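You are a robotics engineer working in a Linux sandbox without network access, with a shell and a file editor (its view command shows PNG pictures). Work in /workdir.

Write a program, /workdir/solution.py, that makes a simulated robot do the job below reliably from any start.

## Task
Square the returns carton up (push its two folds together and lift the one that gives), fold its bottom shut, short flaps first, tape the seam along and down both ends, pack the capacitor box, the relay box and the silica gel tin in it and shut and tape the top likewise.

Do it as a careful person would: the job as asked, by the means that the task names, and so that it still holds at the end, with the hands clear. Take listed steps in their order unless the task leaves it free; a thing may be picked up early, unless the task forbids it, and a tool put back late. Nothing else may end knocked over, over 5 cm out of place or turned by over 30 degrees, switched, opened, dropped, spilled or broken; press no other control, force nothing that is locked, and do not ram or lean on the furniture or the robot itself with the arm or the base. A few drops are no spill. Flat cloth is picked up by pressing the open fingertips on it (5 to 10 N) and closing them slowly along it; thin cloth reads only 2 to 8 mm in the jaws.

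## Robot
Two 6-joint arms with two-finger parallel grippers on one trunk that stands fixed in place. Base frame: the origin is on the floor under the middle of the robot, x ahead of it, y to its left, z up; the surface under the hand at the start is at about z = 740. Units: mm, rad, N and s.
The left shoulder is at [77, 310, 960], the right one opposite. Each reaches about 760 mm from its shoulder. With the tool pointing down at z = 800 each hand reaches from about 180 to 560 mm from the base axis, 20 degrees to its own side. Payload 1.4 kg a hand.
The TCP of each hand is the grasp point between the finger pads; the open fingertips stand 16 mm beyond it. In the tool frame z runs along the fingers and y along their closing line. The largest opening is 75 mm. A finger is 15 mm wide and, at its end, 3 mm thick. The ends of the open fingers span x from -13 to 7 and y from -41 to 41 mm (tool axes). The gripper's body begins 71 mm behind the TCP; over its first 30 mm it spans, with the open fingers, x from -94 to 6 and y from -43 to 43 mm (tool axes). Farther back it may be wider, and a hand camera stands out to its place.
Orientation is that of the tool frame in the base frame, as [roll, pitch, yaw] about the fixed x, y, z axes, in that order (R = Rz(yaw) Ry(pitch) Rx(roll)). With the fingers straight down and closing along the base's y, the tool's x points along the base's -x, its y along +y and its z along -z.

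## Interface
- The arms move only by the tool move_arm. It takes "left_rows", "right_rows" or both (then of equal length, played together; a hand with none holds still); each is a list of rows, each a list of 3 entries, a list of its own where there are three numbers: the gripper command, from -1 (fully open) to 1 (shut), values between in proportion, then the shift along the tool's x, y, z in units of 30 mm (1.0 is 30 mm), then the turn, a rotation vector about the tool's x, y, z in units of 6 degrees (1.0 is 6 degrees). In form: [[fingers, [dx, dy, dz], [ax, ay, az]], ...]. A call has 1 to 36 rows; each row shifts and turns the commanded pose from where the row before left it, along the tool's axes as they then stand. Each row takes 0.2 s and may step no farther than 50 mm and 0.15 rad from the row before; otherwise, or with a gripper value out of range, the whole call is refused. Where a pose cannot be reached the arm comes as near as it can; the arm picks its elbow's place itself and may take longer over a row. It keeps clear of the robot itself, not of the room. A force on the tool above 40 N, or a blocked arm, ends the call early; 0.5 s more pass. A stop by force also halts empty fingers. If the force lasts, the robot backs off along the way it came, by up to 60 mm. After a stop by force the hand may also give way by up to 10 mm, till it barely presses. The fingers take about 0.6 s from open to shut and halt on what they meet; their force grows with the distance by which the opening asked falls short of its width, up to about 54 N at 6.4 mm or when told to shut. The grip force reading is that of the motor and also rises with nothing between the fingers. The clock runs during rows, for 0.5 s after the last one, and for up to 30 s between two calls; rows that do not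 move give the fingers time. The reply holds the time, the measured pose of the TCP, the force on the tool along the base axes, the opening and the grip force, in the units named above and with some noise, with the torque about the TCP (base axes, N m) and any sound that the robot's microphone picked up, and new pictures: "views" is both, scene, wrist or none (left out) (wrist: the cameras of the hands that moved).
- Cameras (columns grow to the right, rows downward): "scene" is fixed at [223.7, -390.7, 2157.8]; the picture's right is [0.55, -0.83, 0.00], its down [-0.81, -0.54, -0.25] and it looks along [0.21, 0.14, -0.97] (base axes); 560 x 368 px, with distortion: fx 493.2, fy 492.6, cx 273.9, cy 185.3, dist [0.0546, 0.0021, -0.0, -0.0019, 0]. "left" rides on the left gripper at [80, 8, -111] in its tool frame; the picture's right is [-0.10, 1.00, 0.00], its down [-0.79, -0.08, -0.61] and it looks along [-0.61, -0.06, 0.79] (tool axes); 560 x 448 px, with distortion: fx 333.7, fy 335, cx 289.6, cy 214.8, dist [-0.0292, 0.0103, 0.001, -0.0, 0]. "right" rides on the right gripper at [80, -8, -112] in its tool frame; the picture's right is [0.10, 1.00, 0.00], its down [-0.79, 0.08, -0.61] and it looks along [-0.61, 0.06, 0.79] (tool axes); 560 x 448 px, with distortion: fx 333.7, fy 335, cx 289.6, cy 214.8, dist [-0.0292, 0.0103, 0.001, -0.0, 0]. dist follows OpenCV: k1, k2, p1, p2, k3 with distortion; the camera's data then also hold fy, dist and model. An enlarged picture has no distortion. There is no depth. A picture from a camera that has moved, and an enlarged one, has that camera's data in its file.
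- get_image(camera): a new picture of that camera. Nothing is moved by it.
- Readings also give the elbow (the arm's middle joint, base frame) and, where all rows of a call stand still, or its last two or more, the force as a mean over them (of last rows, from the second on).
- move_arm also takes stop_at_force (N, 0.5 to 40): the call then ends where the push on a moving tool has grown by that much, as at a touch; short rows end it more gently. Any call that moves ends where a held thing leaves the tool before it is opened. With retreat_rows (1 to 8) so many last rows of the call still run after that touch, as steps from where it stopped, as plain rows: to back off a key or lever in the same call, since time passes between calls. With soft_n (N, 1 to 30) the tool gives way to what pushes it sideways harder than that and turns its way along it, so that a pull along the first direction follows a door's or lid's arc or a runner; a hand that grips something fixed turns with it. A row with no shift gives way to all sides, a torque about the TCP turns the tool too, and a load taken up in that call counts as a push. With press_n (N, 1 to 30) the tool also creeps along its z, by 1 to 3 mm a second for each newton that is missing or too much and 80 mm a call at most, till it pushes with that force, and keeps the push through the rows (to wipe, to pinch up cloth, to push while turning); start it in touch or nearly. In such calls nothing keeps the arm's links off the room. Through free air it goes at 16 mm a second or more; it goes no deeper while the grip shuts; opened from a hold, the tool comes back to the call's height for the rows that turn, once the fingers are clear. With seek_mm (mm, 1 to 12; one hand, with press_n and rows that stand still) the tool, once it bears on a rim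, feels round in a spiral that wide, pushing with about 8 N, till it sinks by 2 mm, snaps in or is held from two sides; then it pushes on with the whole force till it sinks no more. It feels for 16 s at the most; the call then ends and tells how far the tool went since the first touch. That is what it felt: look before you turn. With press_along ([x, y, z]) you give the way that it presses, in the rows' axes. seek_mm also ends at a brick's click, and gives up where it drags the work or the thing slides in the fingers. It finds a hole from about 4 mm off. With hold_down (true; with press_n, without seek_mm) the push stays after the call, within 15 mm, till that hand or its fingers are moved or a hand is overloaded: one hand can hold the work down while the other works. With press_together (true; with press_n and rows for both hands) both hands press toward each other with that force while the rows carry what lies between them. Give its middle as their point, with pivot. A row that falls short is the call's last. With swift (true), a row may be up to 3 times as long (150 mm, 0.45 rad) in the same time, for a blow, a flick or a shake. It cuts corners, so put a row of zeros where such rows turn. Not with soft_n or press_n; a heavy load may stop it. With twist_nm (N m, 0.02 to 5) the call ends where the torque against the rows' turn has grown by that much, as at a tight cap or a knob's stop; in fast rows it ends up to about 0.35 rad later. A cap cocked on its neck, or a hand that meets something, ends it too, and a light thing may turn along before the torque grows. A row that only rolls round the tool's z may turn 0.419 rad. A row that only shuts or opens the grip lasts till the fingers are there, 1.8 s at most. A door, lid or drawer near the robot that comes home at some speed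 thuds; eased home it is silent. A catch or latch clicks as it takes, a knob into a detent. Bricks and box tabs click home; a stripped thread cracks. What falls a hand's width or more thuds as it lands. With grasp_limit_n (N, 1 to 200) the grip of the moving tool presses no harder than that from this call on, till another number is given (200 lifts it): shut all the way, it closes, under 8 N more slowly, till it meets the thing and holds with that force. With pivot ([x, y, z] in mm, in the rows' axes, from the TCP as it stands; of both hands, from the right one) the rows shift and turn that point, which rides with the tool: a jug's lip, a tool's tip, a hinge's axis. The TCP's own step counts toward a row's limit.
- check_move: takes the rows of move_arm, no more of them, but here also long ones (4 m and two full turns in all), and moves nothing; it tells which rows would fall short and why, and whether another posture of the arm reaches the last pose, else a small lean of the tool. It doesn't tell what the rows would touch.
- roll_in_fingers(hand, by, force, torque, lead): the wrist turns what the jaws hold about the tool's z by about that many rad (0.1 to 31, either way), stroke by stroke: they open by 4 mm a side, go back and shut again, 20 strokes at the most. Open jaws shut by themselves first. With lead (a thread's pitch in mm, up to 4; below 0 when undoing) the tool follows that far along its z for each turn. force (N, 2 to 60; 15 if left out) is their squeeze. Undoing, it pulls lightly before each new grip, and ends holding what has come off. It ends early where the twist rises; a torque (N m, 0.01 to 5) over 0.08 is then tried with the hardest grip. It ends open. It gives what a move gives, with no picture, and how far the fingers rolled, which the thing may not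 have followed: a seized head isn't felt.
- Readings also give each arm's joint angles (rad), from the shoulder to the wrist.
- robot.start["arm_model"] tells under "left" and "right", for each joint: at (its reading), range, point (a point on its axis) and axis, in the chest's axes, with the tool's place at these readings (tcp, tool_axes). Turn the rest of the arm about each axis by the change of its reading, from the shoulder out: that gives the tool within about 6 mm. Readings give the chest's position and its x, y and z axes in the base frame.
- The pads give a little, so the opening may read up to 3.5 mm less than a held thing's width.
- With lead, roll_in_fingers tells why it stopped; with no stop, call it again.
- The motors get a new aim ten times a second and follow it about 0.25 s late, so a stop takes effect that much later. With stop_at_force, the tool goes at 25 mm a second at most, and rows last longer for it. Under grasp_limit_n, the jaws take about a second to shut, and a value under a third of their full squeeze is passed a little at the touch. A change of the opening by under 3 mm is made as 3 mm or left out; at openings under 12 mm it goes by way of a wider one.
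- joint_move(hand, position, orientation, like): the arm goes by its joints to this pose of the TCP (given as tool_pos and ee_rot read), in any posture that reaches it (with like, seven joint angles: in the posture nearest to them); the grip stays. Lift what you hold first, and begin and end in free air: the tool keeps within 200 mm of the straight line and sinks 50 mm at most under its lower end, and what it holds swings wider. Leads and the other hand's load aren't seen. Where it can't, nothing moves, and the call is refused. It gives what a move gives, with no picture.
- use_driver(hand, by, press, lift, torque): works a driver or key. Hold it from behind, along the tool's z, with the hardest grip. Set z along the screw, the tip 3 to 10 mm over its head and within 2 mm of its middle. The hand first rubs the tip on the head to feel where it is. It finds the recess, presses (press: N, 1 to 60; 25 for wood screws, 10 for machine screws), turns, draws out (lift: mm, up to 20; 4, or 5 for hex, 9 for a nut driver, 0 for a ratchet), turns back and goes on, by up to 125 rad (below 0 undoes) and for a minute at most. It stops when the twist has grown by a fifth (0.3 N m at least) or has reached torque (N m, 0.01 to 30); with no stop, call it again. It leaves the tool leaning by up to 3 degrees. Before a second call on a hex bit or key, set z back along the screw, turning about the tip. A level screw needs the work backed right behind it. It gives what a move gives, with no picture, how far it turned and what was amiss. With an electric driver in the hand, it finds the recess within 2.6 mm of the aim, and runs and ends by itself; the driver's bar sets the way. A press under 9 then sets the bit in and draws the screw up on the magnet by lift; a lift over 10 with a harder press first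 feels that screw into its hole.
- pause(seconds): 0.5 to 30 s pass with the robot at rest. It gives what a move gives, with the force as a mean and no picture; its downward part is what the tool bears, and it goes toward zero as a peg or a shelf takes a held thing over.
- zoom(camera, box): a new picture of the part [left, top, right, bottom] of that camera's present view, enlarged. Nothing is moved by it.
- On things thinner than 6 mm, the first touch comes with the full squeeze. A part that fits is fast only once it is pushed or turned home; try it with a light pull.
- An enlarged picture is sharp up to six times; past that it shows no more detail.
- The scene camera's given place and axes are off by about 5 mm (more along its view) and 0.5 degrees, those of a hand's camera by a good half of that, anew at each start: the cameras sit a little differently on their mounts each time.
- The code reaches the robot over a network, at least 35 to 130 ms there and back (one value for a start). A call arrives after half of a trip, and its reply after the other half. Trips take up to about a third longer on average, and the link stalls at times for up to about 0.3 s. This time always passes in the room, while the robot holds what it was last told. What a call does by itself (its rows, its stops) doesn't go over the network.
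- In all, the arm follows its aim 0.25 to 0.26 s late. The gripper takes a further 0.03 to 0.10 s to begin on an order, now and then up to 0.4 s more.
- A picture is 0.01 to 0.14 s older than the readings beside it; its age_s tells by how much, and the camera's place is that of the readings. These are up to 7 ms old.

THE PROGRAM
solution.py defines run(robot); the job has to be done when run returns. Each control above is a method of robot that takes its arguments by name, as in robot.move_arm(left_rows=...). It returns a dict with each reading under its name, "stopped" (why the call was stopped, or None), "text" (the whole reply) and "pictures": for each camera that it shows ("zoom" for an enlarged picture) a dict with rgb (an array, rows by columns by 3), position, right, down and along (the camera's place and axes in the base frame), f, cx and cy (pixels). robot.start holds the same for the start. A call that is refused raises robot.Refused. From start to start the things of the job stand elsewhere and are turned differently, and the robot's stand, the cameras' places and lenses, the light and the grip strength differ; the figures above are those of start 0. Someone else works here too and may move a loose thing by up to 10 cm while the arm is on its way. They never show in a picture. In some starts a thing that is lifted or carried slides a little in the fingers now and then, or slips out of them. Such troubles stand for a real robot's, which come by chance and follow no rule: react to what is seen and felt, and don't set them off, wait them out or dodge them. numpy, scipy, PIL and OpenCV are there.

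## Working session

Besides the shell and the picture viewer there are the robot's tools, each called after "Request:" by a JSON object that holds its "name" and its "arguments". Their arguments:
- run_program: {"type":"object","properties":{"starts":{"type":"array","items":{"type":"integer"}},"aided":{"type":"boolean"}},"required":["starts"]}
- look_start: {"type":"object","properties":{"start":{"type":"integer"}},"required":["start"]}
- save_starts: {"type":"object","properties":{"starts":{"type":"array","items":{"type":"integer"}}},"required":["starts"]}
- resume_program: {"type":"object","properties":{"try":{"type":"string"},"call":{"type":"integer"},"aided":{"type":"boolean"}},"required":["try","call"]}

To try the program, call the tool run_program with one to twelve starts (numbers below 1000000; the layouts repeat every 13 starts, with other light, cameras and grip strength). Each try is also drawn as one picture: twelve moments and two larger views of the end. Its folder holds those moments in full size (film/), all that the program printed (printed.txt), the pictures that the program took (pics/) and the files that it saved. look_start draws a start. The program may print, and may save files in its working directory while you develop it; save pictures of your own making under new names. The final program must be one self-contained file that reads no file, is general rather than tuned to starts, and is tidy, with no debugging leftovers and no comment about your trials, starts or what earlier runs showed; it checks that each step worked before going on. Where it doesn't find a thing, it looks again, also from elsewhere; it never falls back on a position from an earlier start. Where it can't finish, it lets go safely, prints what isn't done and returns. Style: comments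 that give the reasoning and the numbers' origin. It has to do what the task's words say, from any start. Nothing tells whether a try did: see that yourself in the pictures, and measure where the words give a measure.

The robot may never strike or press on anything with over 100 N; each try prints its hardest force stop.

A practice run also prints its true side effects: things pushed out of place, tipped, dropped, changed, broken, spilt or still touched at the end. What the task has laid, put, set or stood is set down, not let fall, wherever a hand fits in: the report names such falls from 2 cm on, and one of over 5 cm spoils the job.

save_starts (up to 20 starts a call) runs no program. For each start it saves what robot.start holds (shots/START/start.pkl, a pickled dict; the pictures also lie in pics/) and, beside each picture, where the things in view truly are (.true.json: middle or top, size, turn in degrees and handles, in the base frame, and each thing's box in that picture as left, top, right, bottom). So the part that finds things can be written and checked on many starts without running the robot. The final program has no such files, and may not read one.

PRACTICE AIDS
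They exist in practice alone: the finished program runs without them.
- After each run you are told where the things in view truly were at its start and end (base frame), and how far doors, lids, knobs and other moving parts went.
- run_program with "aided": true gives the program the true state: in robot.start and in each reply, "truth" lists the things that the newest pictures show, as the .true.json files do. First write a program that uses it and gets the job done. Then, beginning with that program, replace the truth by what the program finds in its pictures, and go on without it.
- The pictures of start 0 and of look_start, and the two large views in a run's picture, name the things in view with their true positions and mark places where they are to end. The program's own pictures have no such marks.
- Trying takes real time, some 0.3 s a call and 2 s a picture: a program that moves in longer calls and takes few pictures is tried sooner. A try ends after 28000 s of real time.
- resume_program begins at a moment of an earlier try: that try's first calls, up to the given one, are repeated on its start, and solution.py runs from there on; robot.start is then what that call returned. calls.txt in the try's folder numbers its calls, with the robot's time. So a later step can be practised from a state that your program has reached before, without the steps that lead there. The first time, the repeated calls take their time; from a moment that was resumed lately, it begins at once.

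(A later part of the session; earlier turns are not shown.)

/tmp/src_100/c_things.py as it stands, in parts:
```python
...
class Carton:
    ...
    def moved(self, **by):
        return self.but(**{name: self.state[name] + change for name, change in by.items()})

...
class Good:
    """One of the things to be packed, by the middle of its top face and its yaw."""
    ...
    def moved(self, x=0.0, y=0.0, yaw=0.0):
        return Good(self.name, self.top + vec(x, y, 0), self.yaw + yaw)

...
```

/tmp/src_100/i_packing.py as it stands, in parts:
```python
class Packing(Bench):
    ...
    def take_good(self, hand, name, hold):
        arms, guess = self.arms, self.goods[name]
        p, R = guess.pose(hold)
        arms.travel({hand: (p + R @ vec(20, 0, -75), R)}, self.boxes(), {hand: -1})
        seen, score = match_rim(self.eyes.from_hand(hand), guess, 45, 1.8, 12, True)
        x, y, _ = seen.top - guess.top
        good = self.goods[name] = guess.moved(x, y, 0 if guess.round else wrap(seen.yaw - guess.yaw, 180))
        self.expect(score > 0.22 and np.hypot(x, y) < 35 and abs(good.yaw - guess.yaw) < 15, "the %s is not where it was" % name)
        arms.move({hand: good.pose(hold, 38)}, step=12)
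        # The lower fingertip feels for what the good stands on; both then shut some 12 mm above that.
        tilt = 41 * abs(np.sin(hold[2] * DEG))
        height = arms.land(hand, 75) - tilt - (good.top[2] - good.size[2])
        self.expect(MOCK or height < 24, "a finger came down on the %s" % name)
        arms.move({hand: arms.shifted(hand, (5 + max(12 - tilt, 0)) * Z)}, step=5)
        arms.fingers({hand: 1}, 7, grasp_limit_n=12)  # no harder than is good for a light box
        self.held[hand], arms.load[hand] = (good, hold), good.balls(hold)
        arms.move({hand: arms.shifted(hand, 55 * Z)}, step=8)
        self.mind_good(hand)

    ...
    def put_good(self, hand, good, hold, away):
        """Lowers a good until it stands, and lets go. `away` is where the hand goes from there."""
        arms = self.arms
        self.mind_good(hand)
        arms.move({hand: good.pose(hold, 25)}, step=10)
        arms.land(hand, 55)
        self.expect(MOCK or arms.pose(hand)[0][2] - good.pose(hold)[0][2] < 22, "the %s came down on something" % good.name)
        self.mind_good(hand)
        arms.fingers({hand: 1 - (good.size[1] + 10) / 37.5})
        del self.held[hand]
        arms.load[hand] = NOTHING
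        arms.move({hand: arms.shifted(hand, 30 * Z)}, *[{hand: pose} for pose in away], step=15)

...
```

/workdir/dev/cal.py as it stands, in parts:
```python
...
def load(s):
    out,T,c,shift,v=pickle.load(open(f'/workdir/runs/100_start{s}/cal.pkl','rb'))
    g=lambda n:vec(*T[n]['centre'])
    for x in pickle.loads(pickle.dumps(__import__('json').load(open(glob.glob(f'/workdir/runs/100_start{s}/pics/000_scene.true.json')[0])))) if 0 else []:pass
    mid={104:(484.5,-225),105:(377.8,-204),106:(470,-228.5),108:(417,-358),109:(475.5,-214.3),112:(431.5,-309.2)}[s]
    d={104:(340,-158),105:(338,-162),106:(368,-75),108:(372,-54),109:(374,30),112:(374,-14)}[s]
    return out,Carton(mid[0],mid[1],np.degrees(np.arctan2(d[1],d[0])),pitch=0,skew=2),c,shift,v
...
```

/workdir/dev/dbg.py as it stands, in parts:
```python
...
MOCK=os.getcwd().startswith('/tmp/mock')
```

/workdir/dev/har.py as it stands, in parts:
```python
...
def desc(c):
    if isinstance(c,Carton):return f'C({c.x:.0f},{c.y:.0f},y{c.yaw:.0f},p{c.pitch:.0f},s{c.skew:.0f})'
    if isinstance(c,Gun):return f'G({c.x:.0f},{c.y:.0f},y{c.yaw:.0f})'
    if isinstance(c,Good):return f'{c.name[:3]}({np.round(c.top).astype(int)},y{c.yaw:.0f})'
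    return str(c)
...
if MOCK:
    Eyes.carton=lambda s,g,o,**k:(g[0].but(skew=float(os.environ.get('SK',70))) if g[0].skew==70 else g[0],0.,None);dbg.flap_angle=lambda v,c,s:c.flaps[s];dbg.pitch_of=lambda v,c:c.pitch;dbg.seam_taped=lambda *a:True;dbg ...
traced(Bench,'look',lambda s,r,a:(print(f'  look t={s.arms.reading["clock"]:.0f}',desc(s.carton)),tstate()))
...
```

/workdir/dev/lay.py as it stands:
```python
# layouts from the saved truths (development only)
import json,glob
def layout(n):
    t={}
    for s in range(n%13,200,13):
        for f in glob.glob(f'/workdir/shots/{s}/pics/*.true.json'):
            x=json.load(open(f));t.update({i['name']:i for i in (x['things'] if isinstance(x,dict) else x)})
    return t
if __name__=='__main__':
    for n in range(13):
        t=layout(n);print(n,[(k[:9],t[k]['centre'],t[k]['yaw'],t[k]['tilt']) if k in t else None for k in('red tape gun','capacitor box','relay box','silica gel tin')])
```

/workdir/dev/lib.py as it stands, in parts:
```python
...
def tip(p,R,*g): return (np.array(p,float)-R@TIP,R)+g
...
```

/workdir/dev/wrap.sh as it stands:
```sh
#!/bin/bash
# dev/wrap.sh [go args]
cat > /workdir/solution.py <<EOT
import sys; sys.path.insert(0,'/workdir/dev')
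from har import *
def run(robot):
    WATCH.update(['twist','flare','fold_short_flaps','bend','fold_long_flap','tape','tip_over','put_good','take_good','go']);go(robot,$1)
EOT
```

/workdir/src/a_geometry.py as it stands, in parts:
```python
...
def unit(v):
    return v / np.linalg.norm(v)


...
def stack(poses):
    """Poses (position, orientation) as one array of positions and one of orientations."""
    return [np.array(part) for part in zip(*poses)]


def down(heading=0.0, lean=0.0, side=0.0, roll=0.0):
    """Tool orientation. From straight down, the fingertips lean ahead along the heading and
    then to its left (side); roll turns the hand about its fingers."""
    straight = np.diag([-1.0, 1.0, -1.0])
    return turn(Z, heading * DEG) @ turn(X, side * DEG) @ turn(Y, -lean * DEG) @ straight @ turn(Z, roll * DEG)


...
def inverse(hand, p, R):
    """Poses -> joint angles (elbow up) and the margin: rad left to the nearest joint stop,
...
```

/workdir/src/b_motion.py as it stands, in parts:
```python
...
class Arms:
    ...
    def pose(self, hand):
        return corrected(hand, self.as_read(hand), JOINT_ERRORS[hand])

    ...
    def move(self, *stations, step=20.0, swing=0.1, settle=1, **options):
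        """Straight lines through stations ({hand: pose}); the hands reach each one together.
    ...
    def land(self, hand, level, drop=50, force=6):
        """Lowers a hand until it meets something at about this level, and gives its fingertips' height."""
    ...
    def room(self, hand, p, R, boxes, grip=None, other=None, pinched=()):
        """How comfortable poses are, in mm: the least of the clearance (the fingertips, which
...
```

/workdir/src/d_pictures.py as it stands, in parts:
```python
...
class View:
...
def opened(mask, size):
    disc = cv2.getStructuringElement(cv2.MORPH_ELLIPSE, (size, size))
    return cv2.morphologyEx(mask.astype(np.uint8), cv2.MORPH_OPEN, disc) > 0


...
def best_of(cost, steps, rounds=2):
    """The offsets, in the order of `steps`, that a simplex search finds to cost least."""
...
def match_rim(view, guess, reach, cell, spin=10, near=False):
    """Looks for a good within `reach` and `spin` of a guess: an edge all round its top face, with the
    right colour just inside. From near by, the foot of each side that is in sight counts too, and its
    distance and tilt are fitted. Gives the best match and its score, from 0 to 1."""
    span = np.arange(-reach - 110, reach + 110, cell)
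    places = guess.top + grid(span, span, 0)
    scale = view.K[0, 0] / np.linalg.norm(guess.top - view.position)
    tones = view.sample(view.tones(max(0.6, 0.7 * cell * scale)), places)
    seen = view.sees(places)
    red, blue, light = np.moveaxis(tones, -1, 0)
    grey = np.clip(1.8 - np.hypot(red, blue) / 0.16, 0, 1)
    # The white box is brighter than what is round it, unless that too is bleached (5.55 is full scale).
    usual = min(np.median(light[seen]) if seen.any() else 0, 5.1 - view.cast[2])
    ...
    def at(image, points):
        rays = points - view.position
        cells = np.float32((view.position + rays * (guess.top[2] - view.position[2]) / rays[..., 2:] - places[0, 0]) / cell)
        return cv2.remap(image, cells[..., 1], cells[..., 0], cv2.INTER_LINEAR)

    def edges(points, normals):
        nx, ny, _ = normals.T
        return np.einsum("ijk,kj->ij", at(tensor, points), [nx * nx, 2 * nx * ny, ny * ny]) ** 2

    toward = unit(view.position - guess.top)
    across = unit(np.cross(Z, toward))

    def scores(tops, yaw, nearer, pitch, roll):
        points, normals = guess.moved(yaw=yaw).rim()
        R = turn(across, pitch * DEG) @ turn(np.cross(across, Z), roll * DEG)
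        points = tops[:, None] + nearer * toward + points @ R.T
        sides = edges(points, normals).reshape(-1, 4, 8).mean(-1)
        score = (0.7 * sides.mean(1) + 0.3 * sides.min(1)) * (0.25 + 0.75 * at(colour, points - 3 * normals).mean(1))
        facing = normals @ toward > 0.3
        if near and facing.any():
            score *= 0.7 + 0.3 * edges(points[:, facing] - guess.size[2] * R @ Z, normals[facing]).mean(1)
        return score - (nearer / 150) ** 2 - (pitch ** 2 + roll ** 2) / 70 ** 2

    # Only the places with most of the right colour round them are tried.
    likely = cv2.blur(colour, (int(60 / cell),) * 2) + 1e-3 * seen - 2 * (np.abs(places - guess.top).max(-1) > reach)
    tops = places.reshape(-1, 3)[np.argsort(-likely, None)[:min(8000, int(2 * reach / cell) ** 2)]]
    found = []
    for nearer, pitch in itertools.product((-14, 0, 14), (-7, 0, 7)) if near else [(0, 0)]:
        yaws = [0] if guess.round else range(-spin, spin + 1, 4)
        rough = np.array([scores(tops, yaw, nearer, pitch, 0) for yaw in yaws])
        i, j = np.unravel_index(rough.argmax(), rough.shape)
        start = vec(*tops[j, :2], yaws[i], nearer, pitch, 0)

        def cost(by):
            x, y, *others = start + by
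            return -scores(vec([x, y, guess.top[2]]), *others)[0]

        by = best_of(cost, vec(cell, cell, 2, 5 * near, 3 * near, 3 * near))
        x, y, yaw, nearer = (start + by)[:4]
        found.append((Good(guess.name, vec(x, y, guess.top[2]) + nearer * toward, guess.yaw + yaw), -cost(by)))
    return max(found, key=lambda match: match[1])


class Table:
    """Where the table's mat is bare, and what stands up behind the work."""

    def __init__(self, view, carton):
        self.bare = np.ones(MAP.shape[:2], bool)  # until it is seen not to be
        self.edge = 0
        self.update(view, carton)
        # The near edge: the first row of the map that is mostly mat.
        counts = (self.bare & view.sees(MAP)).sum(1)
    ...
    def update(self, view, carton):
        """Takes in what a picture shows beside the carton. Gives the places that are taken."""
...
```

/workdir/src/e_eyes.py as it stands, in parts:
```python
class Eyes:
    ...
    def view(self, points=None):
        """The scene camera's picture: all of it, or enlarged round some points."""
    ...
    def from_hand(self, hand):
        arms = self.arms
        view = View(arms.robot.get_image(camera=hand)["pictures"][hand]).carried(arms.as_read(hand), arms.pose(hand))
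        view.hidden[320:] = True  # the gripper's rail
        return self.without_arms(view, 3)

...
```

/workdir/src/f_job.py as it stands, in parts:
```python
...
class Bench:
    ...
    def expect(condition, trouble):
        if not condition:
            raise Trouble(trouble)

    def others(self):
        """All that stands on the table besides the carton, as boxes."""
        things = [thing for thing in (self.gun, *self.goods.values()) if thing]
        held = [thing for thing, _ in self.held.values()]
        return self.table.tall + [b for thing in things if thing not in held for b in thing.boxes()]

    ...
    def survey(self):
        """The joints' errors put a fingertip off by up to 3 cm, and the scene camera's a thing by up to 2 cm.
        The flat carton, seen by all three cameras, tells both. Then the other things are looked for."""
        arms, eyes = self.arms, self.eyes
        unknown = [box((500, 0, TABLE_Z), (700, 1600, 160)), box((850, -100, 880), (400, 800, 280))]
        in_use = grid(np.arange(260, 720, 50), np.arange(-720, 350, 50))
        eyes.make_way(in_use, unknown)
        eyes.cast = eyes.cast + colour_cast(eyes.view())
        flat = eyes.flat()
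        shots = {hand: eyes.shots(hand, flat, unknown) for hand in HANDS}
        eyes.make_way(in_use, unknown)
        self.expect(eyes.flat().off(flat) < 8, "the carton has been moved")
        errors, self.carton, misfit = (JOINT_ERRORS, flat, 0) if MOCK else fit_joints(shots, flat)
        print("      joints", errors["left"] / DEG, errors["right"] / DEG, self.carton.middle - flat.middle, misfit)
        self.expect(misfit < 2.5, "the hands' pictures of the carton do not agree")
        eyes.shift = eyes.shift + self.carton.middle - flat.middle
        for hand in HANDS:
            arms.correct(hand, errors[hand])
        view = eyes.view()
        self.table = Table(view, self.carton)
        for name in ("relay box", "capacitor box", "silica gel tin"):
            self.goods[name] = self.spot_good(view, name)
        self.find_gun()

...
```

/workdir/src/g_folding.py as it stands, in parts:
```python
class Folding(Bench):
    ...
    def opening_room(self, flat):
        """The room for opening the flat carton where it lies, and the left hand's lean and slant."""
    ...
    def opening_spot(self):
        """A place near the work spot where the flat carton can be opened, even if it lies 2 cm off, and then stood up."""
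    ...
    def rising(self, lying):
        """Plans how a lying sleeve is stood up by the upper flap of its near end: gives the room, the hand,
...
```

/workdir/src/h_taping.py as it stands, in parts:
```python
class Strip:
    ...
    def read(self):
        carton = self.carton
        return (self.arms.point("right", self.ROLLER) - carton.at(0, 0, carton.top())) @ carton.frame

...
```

```bash
cd /workdir; python3 - <<'EOF'
import sys; sys.path.insert(0,'dev'); from sub import *
cut('i_packing.py','        seen, score = match_rim(self.eyes.from_hand','        arms.move({hand: good.pose(hold, 38)}','''        seen, score = match_rim(self.eyes.from_hand(hand), guess, 14, 1.5, 8, True)
        # Glare may hide a good from the hand. After a failure, the scene camera has only just found it.
        self.expect(score > 0.4 or self.trial, "the %s is not where it was" % name)
        x, y, _ = (seen.top - guess.top) * 0.6 * (score > 0.4)
        good = self.goods[name] = guess.moved(x, y)
''')
sub('i_packing.py','''        height = arms.land(hand, 75) - tilt - (good.top[2] - good.size[2])
        self.expect(MOCK or height < 24,''','''        level = good.top[2] - good.size[2] + tilt
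        self.expect(arms.land(hand, level + 6, 75) < level + 24 or MOCK,''')
sub('i_packing.py','arms.land(hand, 55)','arms.land(hand, tip_height(good.pose(hold)), 55)'.replace('tip_height(good.pose(hold))','good.top[2] - 18'))
cut('d_pictures.py','    toward = unit(view.position - guess.top)','class Table','''    toward = unit(view.position - guess.top)

    def scores(tops, yaw, nearer):
        points, normals = guess.moved(yaw=yaw).rim()
        points = tops[:, None] + nearer * toward + points
        sides = edges(points, normals).reshape(-1, 4, 8).mean(-1)
        score = (0.7 * sides.mean(1) + 0.3 * sides.min(1)) * (0.25 + 0.75 * at(colour, points - 3 * normals).mean(1))
        facing = normals @ toward > 0.3
        if near and facing.any():
            score *= 0.7 + 0.3 * edges(points[:, facing] - guess.size[2] * Z, normals[facing]).mean(1)
        return score - (nearer / 70) ** 2

    # Only the places with most of the right colour round them are tried.
    likely = cv2.blur(colour, (int(60 / cell),) * 2) + 1e-3 * seen - 2 * (np.abs(places - guess.top).max(-1) > reach)
    tops = places.reshape(-1, 3)[np.argsort(-likely, None)[:min(8000, int(2 * reach / cell) ** 2)]]
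    ways = list(itertools.product([0] if guess.round else range(-spin, spin + 1, 4), (-8, -4, 0, 4, 8) if near else [0]))
    rough = np.array([scores(tops, *way) for way in ways])
    i, j = np.unravel_index(rough.argmax(), rough.shape)
    start = vec(*tops[j, :2], *ways[i])

    def cost(by):
        x, y, yaw, nearer = start + by
        return -scores(vec([x, y, guess.top[2]]), yaw, nearer)[0]

    by = best_of(cost, vec(cell, cell, 2, 3 * near))
    x, y, yaw, nearer = start + by
    return Good(guess.name, vec(x, y, guess.top[2]) + nearer * toward, guess.yaw + yaw), -cost(by)


''')
sub('d_pictures.py','''and its
    distance and tilt are fitted.''','''and its
    distance is fitted.''')
s=open('dev/har.py').read()
s=s.replace("if reach==45 else","if reach==14 else")
open('dev/har.py','w').write(s)
EOF
cat dev/mock.py | head -60
```

```text
import sys,pickle,os,glob,importlib.util
sys.path.insert(0,'/workdir/dev')
import lib
from lib import *
class Mock:
    """kinematic stand-in: catches reach and collision warnings before a real try"""
    def __init__(s,start,run=None,clock=None):
        s.start=pickle.load(open(f'/workdir/shots/{start}/start.pkl','rb'))
        import json
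        s.truth=json.load(open(f'/workdir/shots/{start}/pics/000_scene.true.json'))
        if isinstance(s.truth,dict):s.truth=s.truth['things']
        for t in s.truth:
            if t['name'].endswith('left wall'):t['now']=10
        if run:
            f=open(glob.glob(f'/workdir/runs/{run:03d}_*')[0]+'/log.pkl','rb')
            try:
                while True:
                    r=pickle.load(f)[-1]
                    if r['clock']<=clock+.3:s.start.update(r)
            except EOFError:pass
        s.r={k:v for k,v in s.start.items() if k!='pictures'};s.r['text']='';s.r['stopped']=None
    def move_arm(s,**k):
        r=dict(s.r);r['stopped']='force' if 'stop_at_force' in k else None
        for h in H:
            p=A(*r[h+'_tool_pos']);R=Ro.from_euler('xyz',r[h+'_ee_rot']).as_matrix()
            rows=k.get(h+'_rows',[])
            if 'stop_at_force' in k:rows=rows[:len(rows)//2]
            for g,d,a in rows:
                assert np.linalg.norm(d)*30<=50 and np.linalg.norm(a)*6*D<=.15,(d,a)
                p=p+R@A(*d)*30;R=R@Ro.from_rotvec(A(*a)*6*D).as_matrix()
            if rows:r[h+'_grip_width']=max(37.5*(1-g),float(os.environ.get('W',3)))
            r[h+'_tool_pos']=p;r[h+'_ee_rot']=Ro.from_matrix(R).as_euler('xyz')
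        r['clock']+=.5+.2*max(len(k.get(h+'_rows',[])) for h in H);s.r=r;return r
    def check_move(s,**k):return {'truth':s.truth,'text':''}
    def pause(s,**k):return s.r
    def get_image(s,camera):return {'pictures':{camera:s.start['pictures'][camera]}}
    def zoom(s,camera,box):return {'pictures':{'zoom':s.start['pictures'][camera]}}
    def joint_move(s,hand,position,orientation,**k):
        s.r=dict(s.r);s.r[hand+'_tool_pos']=position;s.r[hand+'_ee_rot']=orientation;return s.r
if __name__=='__main__':
    d='/tmp/mock'+os.environ.get('M','');os.makedirs(d,exist_ok=True);os.chdir(d)
    sp=importlib.util.spec_from_file_location('sol','/workdir/solution.py');m=importlib.util.module_from_spec(sp);sp.loader.exec_module(m)
    a=sys.argv[1:]
    try:m.run(Mock(int(a[0]),*([int(a[1]),float(a[2])] if len(a)>1 else [])))
    finally:
        sys.stdout=sys.__stdout__;L=open('out.txt').read().split('\n');last=''
        for l in L:
            if l.startswith(('WARN','COLL','!')):print(l.replace('np.float64','')[:120],'  after',last[:20])
            elif not l.startswith('   S'):last=l
        print('mock end',L[-3][:30] if len(L)>2 else '')
```

```bash
cd /workdir; export OMP_NUM_THREADS=1; dev/wrap.sh ""; ls shots | tr '\n' ' '; sed -i 's/(JOINT_ERRORS, flat, 0) if MOCK/(dict(left=vec(1, 1, -1, -5, 3, 3) * DEG, right=vec(-1, 0, 1, 4, -3, 3) * DEG), flat, 0) if MOCK/' src/f_job.py; for s in 1 4 6; do (M=$s timeout 500 python3 dev/mock.py $s > /tmp/mock_$s.log 2>&1 &) ; done; sleep 170; for s in 1 4 6; do grep -E "^==|Trying|GAVE|FAILED|DONE|Error" /tmp/mock$s/out.txt | tail -3; grep -E "reach|Error" /tmp/mock_$s.log | head -8| cut -c1-140; done
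```

```text
0 1 10 11 12 13 14 15 16 17 18 19 2 20 21 22 23 24 25 26 27 28 29 3 30 31 32 4 5 6 7 8 9 Trying to open the carton: the hands cannot get at the carton to shift it.
Trying to open the carton: the hands cannot get at the carton to shift it.
GAVE UP open the carton
Trying to open the carton: the hands cannot get at the carton to shift it.
Trying to open the carton: the hands cannot get at the carton to shift it.
GAVE UP open the carton
Trying to tape the bottom: the hands cannot get at the carton to shift it.
Trying to tape the bottom: the hands cannot get at the carton to shift it.
GAVE UP tape the bottom
```

```bash
cd /workdir; for s in 1 4 6; do grep -E "^==|Trying|shove|look" /tmp/mock$s/out.txt | cut -c1-150 | uniq | tail -22 | head -14; echo; done
```

```text
== 0 find the things call=0 t=0 real=0 cpu=0
== 1 open the carton call=53 t=50 real=14 cpu=10
  shove C(360,-280,y-8,p0,s2) -> C(360,-280,y-8,p0,s2) [(array([-160., -100.,   10.]), array([ 0.,  0., -1.])), (array([160., 100.,  10.]), array([ 0.
  look t=81 C(360,-280,y-8,p0,s2)
Trying to open the carton: the hands cannot get at the carton to shift it.
  look t=86 C(360,-280,y-8,p0,s2)
Trying to open the carton: the hands cannot get at the carton to shift it.
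  look t=92 C(360,-280,y-8,p0,s2)
Trying to open the carton: the hands cannot get at the carton to shift it.
  look t=98 C(360,-280,y-8,p0,s2)
Trying to open the carton: the hands cannot get at the carton to shift it.
  look t=102 C(360,-280,y-8,p0,s2)
Trying to open the carton: the hands cannot get at the carton to shift it.

== 0 find the things call=0 t=0 real=0 cpu=0
== 1 open the carton call=54 t=44 real=18 cpu=13
  shove C(500,-360,y-8,p0,s2) -> C(500,-360,y-8,p0,s2) [(array([-160., -100.,   10.]), array([ 0.4,  0.3, -0.8])), (array([160.,   0.,  10.]), array([
  look t=72 C(500,-360,y-8,p0,s2)
Trying to open the carton: the hands cannot get at the carton to shift it.
  look t=78 C(500,-360,y-8,p0,s2)
Trying to open the carton: the hands cannot get at the carton to shift it.
  look t=84 C(500,-360,y-8,p0,s2)
Trying to open the carton: the hands cannot get at the carton to shift it.
  look t=90 C(500,-360,y-8,p0,s2)
Trying to open the carton: the hands cannot get at the carton to shift it.
  look t=93 C(500,-360,y-8,p0,s2)
Trying to open the carton: the hands cannot get at the carton to shift it.

  look t=133 C(450,-190,y5,p90,s90)
== 4 fold the bottom's short flaps call=83 t=133 real=40 cpu=24
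  look t=159 C(450,-190,y5,p90,s90)
  look t=179 C(450,-190,y5,p90,s90)
== 5 fold the bottom's far flap call=98 t=179 real=49 cpu=30
  look t=219 C(450,-190,y5,p90,s90)
== 6 fold the bottom's near flap call=114 t=219 real=58 cpu=35
  look t=249 C(450,-190,y5,p90,s90)
== 7 tape the bottom call=127 t=249 real=64 cpu=39
  shove C(450,-180,y39,p90,s90) -> C(450,-180,y5,p90,s90) [(array([-124.,    0.,  151.]), array([ 0.8,  0. , -0.6])), (array([124.,   0., 151.]), arra
  look t=263 C(450,-180,y5,p90,s90)
  shove C(450,-180,y39,p90,s90) -> C(450,-180,y14,p90,s90) [(array([-124.,    0.,  151.]), array([ 0.8,  0. , -0.6])), (array([124.,   0., 151.]), arr
  look t=277 C(450,-180,y14,p90,s90)
Trying to tape the bottom: the hands cannot get at the carton to shift it.
```

```bash
cd /workdir; cat > /tmp/o.py <<'EOF'
import sys;sys.path.insert(0,'/workdir/dev')
from dbg import *
import dbg,__main__
from har import *
for s in sys.argv[1:]:
    job=pickle.load(open(f'/workdir/runs/090_start{s}/ck_1.pkl','rb'))[0]
    for E in (0,1,-1):
        JOINT_ERRORS.update(left=vec(1,1,-1,-5,3,3)*DEG*E,right=vec(-1,0,1,4,-3,3)*DEG*E)
        f=job.opening_spot();arms=job.arms;others=job.others()
        landings=np.array([f.at(u,0,0) for u in(-235,-215,215,235)])
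        ways=list(itertools.product((5,15,25,35),(-33,-42)))
        poses=[stack(tip("left",down(f.yaw,lean,min(side,slant)),f.at(u,0,8)) for lean,side in ways) for u,slant in((-245,0),(-200,0),(-228,-48))]
        r,w=job.opening_room(f);i=ways.index(w) if w else 0
        print(s,E,desc(f),round(r),w,'bare',job.gap(landings).round(),job.gap(f.rim()-15*f.u).min().round(),'left',[round(arms.room('left',*p,others,1)[i]) for p in poses],[round(100*inverse('left',*p)[1][i]) for p in poses],(inverse('left',*poses[1])[0][i]/DEG).round(),
          'right',arms.room("right",*stack(tip("right",down(f.yaw,lean,side),f.at(u,0,h)) for u,h,lean,side in((230,10,10,-10),(140,20,10,-10),(110,140,24,-15),(-50,145,32,-15))),others,1).round(),'rise',round(job.rising(job.opened(f))[0]))
EOF
export OMP_NUM_THREADS=1; python3 /tmp/o.py 105 108 112 104
```

```text
105 0 C(500,-260,y12,p0,s2) 15 (5, -33) bare [131. 148.  71.  69.] 13.0 left [31, 32, 23] [57, 42, 69] [-33.  55.  83.  14. -19. -51.] right [15. 33. 55. 75.] rise 8
105 1 C(500,-260,y12,p0,s2) 15 (5, -33) bare [131. 148.  71.  69.] 13.0 left [31, 32, 23] [57, 42, 69] [-33.  55.  83.  14. -19. -51.] right [15. 33. 55. 75.] rise 8
105 -1 C(500,-260,y12,p0,s2) 15 (5, -33) bare [131. 148.  71.  69.] 13.0 left [31, 32, 23] [57, 42, 69] [-33.  55.  83.  14. -19. -51.] right [15. 33. 55. 75.] rise 8
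108 0 C(440,-360,y20,p0,s2) 14 (5, -33) bare [110. 115.  68.  49.] 5.0 left [32, 32, 23] [58, 46, 59] [-51.  54.  87.   7.  -6. -74.] right [14. 45. 68. 80.] rise 11
108 1 C(440,-360,y20,p0,s2) 14 (5, -33) bare [110. 115.  68.  49.] 5.0 left [32, 32, 23] [58, 46, 59] [-51.  54.  87.   7.  -6. -74.] right [14. 45. 68. 81.] rise 11
108 -1 C(440,-360,y20,p0,s2) 14 (5, -33) bare [110. 115.  68.  49.] 5.0 left [32, 32, 23] [58, 46, 59] [-51.  54.  87.   7.  -6. -74.] right [14. 45. 68. 78.] rise 11
112 0 C(420,-320,y-8,p0,s2) 18 (35, -33) bare [ 95. 111.  75.  64.] 51.0 left [25, 25, 18] [74, 61, 78] [-44.  52.  97. -16.  -1. -47.] right [42. 52. 82. 82.] rise 8
112 1 C(420,-320,y-8,p0,s2) 18 (35, -33) bare [ 95. 111.  75.  64.] 51.0 left [25, 25, 18] [74, 61, 78] [-44.  52.  97. -16.  -1. -47.] right [42. 52. 82. 82.] rise 8
112 -1 C(420,-320,y-8,p0,s2) 18 (35, -33) bare [ 95. 111.  75.  64.] 51.0 left [25, 25, 18] [74, 61, 78] [-44.  52.  97. -16.  -1. -47.] right [42. 52. 82. 82.] rise 8
104 0 C(500,-260,y12,p0,s2) 15 (5, -33) bare [105. 122.  59.  39.] 66.0 left [32, 32, 22] [57, 42, 69] [-33.  55.  83.  14. -19. -51.] right [15. 33. 55. 75.] rise 8
104 1 C(500,-260,y12,p0,s2) 15 (5, -33) bare [105. 122.  59.  39.] 66.0 left [32, 32, 22] [57, 42, 69] [-33.  55.  83.  14. -19. -51.] right [15. 33. 55. 75.] rise 8
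104 -1 C(500,-260,y12,p0,s2) 15 (5, -33) bare [105. 122.  59.  39.] 66.0 left [32, 32, 22] [57, 42, 69] [-33.  55.  83.  14. -19. -51.] right [15. 33. 55. 75.] rise 8
```

```bash
cd /workdir; wc -l src/*.py; ls dev; cat dev/wrap.sh; cat solution.py
```

```text
   199 src/a_geometry.py
   229 src/b_motion.py
   193 src/c_things.py
   385 src/d_pictures.py
   169 src/e_eyes.py
   246 src/f_job.py
   430 src/g_folding.py
   289 src/h_taping.py
   134 src/i_packing.py
    84 src/j_job.py
  2358 total
__pycache__
cal.py
cal2.py
cal3.py
ck.py
dbg.py
exp.py
feas.py
flip_exp.py
geo.py
gn.py
gt.py
har.py
kin.py
lay.py
lib.py
log.sh
maps.py
mock.py
mocks.sh
mont.py
o.sh
ov.sh
resume.txt
show.sh
sq.py
st.py
steps.py
stiff.py
sub.py
sum.py
tp.py
tp.sh
trace.py
up.py
v.sh
var
wrap.sh
#!/bin/bash
# dev/wrap.sh [go args]
cat > /workdir/solution.py <<EOT
import sys; sys.path.insert(0,'/workdir/dev')
from har import *
def run(robot):
    WATCH.update(['twist','flare','fold_short_flaps','bend','fold_long_flap','tape','tip_over','put_good','take_good','go']);go(robot,$1)
EOT
import sys; sys.path.insert(0,'/workdir/dev')
from har import *
def run(robot):
    WATCH.update(['twist','flare','fold_short_flaps','bend','fold_long_flap','tape','tip_over','put_good','take_good','go']);go(robot,)
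```

```bash
cd /workdir; cat src/f_job.py
```

```text
# ----------------------------------------------------------------------------- the job
# Places (x, y, yaw) where both hands reach all round the carton, for folding and packing and for
# taping. The best comes first; the others lie ever farther to the right, away from the goods.
FOLD_SPOTS = np.linspace((450, -190, 5), (420, -265, -1), 16)
TAPE_SPOTS = np.linspace((450, -180, 39), (385, -245, 39), 14)
# The wrist can only hold the gun upright if it has taken it with the camera toward the head,
# and for that the gun has to lie like this.
GUN_READY, TAPING = Gun(430, -530, 50), Grasp(15, 1)
# Where the arm reaches all the way as it turns the gun over, end over end.
FLIP_FROM, FLIP_TO = Gun(425, -555, 108, -1), Gun(440, -490, -35)


class Bench:
    """What is known about the things on the table, and the ways to look at and shift the carton."""

    def __init__(self, robot):
        self.arms = Arms(robot)
        self.eyes = Eyes(self.arms)
        self.carton = self.table = self.gun = self.gun_home = None
        self.goods = {}  # those still on the table, by name; None for one that has not been found
        self.held = {}  # hand: the thing as it lay when it was picked up, and the hand's hold on it
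        self.trial = 0  # how often the present step has failed

    @staticmethod
    def expect(condition, trouble):
        if not condition:
            raise Trouble(trouble)

    def others(self):
        """All that stands on the table besides the carton, as boxes."""
        things = [thing for thing in (self.gun, *self.goods.values()) if thing]
        held = [thing for thing, _ in self.held.values()]
        return self.table.tall + [b for thing in things if thing not in held for b in thing.boxes()]

    def boxes(self):
        return self.others() + self.carton.boxes()

    def gap(self, points):
        """How far places on the table are from all else that is on it."""
        level = points * vec(1, 1, 0) + (TABLE_Z + 20) * Z
        return np.minimum(self.table.gap(points), box_gaps((level, 0), self.others()))

    def survey(self):
        """The joints' errors put a fingertip off by up to 3 cm, and the scene camera's a thing by up to 2 cm.
        The flat carton, seen by all three cameras, tells both. Then the other things are looked for."""
        arms, eyes = self.arms, self.eyes
        unknown = [box((500, 0, TABLE_Z), (700, 1600, 160)), box((850, -100, 880), (400, 800, 280))]
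        in_use = grid(np.arange(260, 720, 50), np.arange(-720, 350, 50))
        eyes.make_way(in_use, unknown)
        eyes.cast = eyes.cast + colour_cast(eyes.view())
        flat = eyes.flat()
        shots = {hand: eyes.shots(hand, flat, unknown) for hand in HANDS}
        eyes.make_way(in_use, unknown)
        self.expect(eyes.flat().off(flat) < 8, "the carton has been moved")
        errors, self.carton, misfit = (dict(left=vec(1, 1, -1, -5, 3, 3) * DEG, right=vec(-1, 0, 1, 4, -3, 3) * DEG), flat, 0) if MOCK else fit_joints(shots, flat)
        print("      joints", errors["left"] / DEG, errors["right"] / DEG, self.carton.middle - flat.middle, misfit)
        self.expect(misfit < 2.5, "the hands' pictures of the carton do not agree")
        eyes.shift = eyes.shift + self.carton.middle - flat.middle
        for hand in HANDS:
            arms.correct(hand, errors[hand])
        view = eyes.view()
        self.table = Table(view, self.carton)
        for name in ("relay box", "capacitor box", "silica gel tin"):
            self.goods[name] = self.spot_good(view, name)
        self.find_gun()

    def spot_good(self, view, name):
        floor = box((self.table.near - 200, 0, TABLE_Z + 45), (400, 1600, 2))  # glare on it can pass for a white box
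        return self.eyes.good(view, name, self.boxes() + [floor])

    def find_gun(self):
        """The scene camera may not take in the gun's corner of the table, so the right hand looks: first
        where the gun was, then farther out, where it may have fallen. Any glimpse of it is followed up."""
        places = (500, -560), (680, -560), (720, -400), (450, -690), (370, -520), (780, -680), (650, -200)
        spots = ([self.gun.centre] if self.gun else []) + [vec(x, y, TABLE_Z) for x, y in places]
        boxes = self.boxes() + [box((600, -600, TABLE_Z), (700, 500, 130))]

        def glimpses():
            for spot in spots:
                yield spot
                if spot is spots[1]:
                    gun, misfit = match_gun(self.eyes.view())
                    yield from [gun.centre] * int(misfit < 1)

        for spot in glimpses():
            for _ in range(3):
                view = self.eyes.peer("right", spot, Z, boxes, 250)
                gun, misfit = match_gun(view)
                if misfit < 0.4 and np.linalg.norm(gun.centre - spot) < 130 and all(view.sees(part).mean() > 0.45 for part in gun.outline()):
                    self.gun = gun
                    return
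                if misfit > 1:
                    break
                spot = gun.centre
        raise Trouble("the tape gun is not to be found")

    def look(self, *other_states, **steps):
        """Finds the carton again, with the hands out of the way."""
        self.eyes.make_way(self.carton.outline(), self.boxes())
        carton, misfit, view = self.eyes.carton([self.carton, *other_states], self.others(), **steps)
        if misfit > 0.3:
            raise Trouble("the carton is not in the shape that it should have")
        self.carton = carton
        self.table.update(view, carton)
        return view

    def still_there(self, within=12):
        """Whether the carton is where it was, as far as the arms let it be seen."""
        view = self.eyes.about(self.carton, 45, self.others())
        seen, misfit = fit_outline(view, board_mask(view), self.carton, dict(x=6, y=6))
        return np.linalg.norm(seen.middle - self.carton.middle) < within and misfit < 0.5

    def placed(self, carton, spots):
        """This carton at each of the spots, and well on the table."""
        return [carton.but(x=max(x, self.table.near + 110), y=y, yaw=yaw) for x, y, yaw in spots]

    def free_spot(self, carton, spots=FOLD_SPOTS, enough=20):
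        return max(self.placed(carton, spots), key=lambda carton: min(self.gap(carton.rim()).min(), enough))

    @staticmethod
    def touches(carton):
        """Where fingertips may press the carton to shift it, in its own frame: (place, push,
        orientations of the hand), and the pairs of these that go together."""
        leans = list(itertools.product((0, -22, 22), (0, -25, 25)))
        if carton.skew < 35:  # anywhere on top of the flat carton, but well apart
            R = np.array([turn(X, a * DEG) @ turn(Y, b * DEG) @ down(heading) for a, b in leans for heading in range(0, 360, 45)])
            touches = [(vec(u, v, 10), -Z, R) for u in range(-160, 161, 80) for v in (-100, 0, 100)]
            return touches, [(i, j) for i, j in itertools.permutations(range(len(touches)), 2)
                             if np.linalg.norm(touches[i][0] - touches[j][0]) > 150]
        touches, half = [], vec(124, 89 if carton.pitch else 52, 0)
        for axis, along, sign in itertools.product((X, Y) if carton.pitch else (X,), (0, -0.4, 0.4, -0.75, 0.75), (-1, 1)):
            inward = sign * axis
            # The fingers slant in toward the wall, so that only a tip touches it.
            slant, lean, heading = vec(*itertools.product((24, 38, 52), (0, -22, 22, -45, 45), range(0, 360, 30))).T
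            R = turn(np.cross(inward, Z), slant * DEG) @ turn(inward, lean * DEG) @ down(heading)
            touches.append((half * (along * (X + Y - axis) - inward) + (carton.middle[2] - TABLE_Z + 15) * Z, inward, R))
        return touches, [(i, i ^ 1) for i in range(len(touches))]

    def shove_grips(self, way, tried):
        """The two touches that take the carton as far along a way as the arms can go, as
        {hand: (place, push, orientation)}, and that part of the way. Places that were tried in
        vain count for less."""
        arms, (touches, pairs) = self.arms, self.touches(way[0])
        stages = [(c, out, self.others() + c.boxes()) for c, out in ((way[0], 22), *((c, 0) for c in way))]

        def reach(hand, where, push, R):
            room, score = np.full(len(R), 16.0), np.zeros(len(R))
            for done, (c, out, boxes) in enumerate(stages):
                on = room > 4
                tool = c.frame @ R[on]
                p = c.at(*(where - out * push)) + 8 * Z - tool @ FINGERTIP
                room[on] = np.minimum(room[on], arms.room(hand, p, tool, boxes, 1))
                score = np.where(room > 4, done + room / 20, score)
            # The flat side of a finger holds better on the board than its narrow edge does.
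            pick = np.argmax(score - 0.5 * np.abs(R[:, :, 0] @ push) * (score > 0))
            return score[pick], (where, push, R[pick])

        plans, best = [], {hand: [reach(hand, *touch) for touch in touches] for hand in HANDS}
        for i, j in pairs:
            (a, left), (b, right) = best["left"][i], best["right"][j]
            vain = sum(np.allclose(left[0], where) for where in tried)
            off_middle = np.linalg.norm((left[0] + right[0])[:2]) / 2
            plans.append((min(a, b) * 0.4 ** vain - off_middle / 400, dict(left=left, right=right), way[:int(min(a, b))]))
        for _, grips, part in sorted(plans, key=lambda plan: -plan[0]):
            if len(part) > 1 and ball_gap(*(
                    arms.balls(h, inverse(h, *stack(tip(h, c.frame @ R, c.at(*where)) for c in part))[0], 1)
                    for h, (where, _, R) in grips.items())).min() > 25:
                return grips, part
        return None, []

    def plan_shove(self, goal, tried):
        """Goes straight for the goal; where that gets nowhere, only slides or only turns."""
        now = self.carton
        for slide, spin in ((1, 1), (1, 0), (0, 1)):
            x, y, yaw = slide * (goal.x - now.x), slide * (goal.y - now.y), spin * wrap(goal.yaw - now.yaw)
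            length = np.hypot(x, y) + 4 * abs(yaw)
            way = [now.moved(x=t * x, y=t * y, yaw=t * yaw) for t in np.linspace(0, 1, 2 + int(length / 35))]
            tightest = min(self.gap(now.rim()).min(), 0) - 8
            grips, way = self.shove_grips([*itertools.takewhile(lambda c: self.gap(c.rim()).min() > tightest, way)], tried)
            if way and length > 8:
                return grips, way
        raise Trouble("the hands cannot get at the carton to shift it")

    def both_bear(self, pushes, least):
        """Whether both hands push in these directions, with so much between them. The joints'
        friction shifts a few newtons from one reading to the other."""
        forces = [-self.arms.force(hand) @ push for hand, push in pushes.items()]
        return MOCK or min(forces) > 1.5 and sum(forces) > least

    def slide(self, grips, way):
        """Takes the carton along a way with two fingertips, which press it with 7.5 N.
        They hold on the board better than the board does on the mat."""
        arms, start = self.arms, way[0]
        flat, extra = start.skew < 35, {hand: 0 * Z for hand in HANDS}

        def poses(c, out=0.0, force=0.0):
            return {h: tip(h, c.frame @ R, c.at(*(where - out * push)) + extra[h], force * c.frame @ push)
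                    for h, (where, push, R) in grips.items()}

        arms.travel(poses(start, 22), self.boxes(), dict(left=1, right=1))
        if not self.still_there():
            return
        for hand in HANDS if flat else ():
            level = start.at(*grips[hand][0])[2]
            extra[hand] = (arms.land(hand, level) - level) * Z
        arms.move(poses(start, 0 if flat else 4), poses(start, force=7.5), step=6, settle=3)
        if self.both_bear({h: start.frame @ push for h, (_, push, _) in grips.items()}, 7):
            offsets = {h: arms.point(h) - start.at(*where) for h, (where, _, _) in grips.items()}
            for self.carton in (*way, way[-1]):
                across = self.carton.frame @ unit(grips["left"][0] - grips["right"][0])
                if not arms.move(poses(self.carton, force=7.5), step=10, swing=0.05):
                    break
                # The soft arms trail by a centimetre or two; that is made up for, but not against each other.
                short = {h: self.carton.at(*grips[h][0]) + offsets[h] - arms.point(h) for h in HANDS}
                for hand in HANDS:
                    change = short[hand] + across * (across @ (short[OTHER[hand]] - short[hand])) / 2
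                    if flat:  # downward, a millimetre of the command makes about a newton
                        change[2] = arms.force(hand)[2] - 7.5
                    extra[hand] = np.clip(extra[hand] + 0.6 * change, -30, 30)
            arms.move(poses(self.carton, force=7.5), step=5)
        # The fingertips leave from where they are, so as not to take the carton along.
        for hand, (where, push, _) in grips.items():
            extra[hand] = arms.point(hand) - self.carton.at(*where)
        arms.move(poses(self.carton, 8), poses(self.carton, 28), step=8)

    def shove(self, goal, will_do):
        """Slides the carton toward a goal, in as many goes as it takes until its place will do."""
        tried = []
        while not will_do(self.carton):
            if len(tried) > 5:
                raise Trouble("the carton could not be brought to where the hands can work on it")
            before = self.carton
            grips, way = self.plan_shove(goal, tried)
            self.slide(grips, way)
            self.look()
            if self.carton.off(way[-1]) > 0.6 * before.off(way[-1]):
                tried.append(grips["left"][0])

    def stands_at(self, carton, spots):
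        """Whether the carton is at one of the spots, more exactly so after a failure."""
        return min(map(carton.off, self.placed(carton, spots))) < (20 if self.trial else 28)

    def bring(self, spots):
        self.shove(self.free_spot(self.carton, spots), lambda carton: self.stands_at(carton, spots))
```

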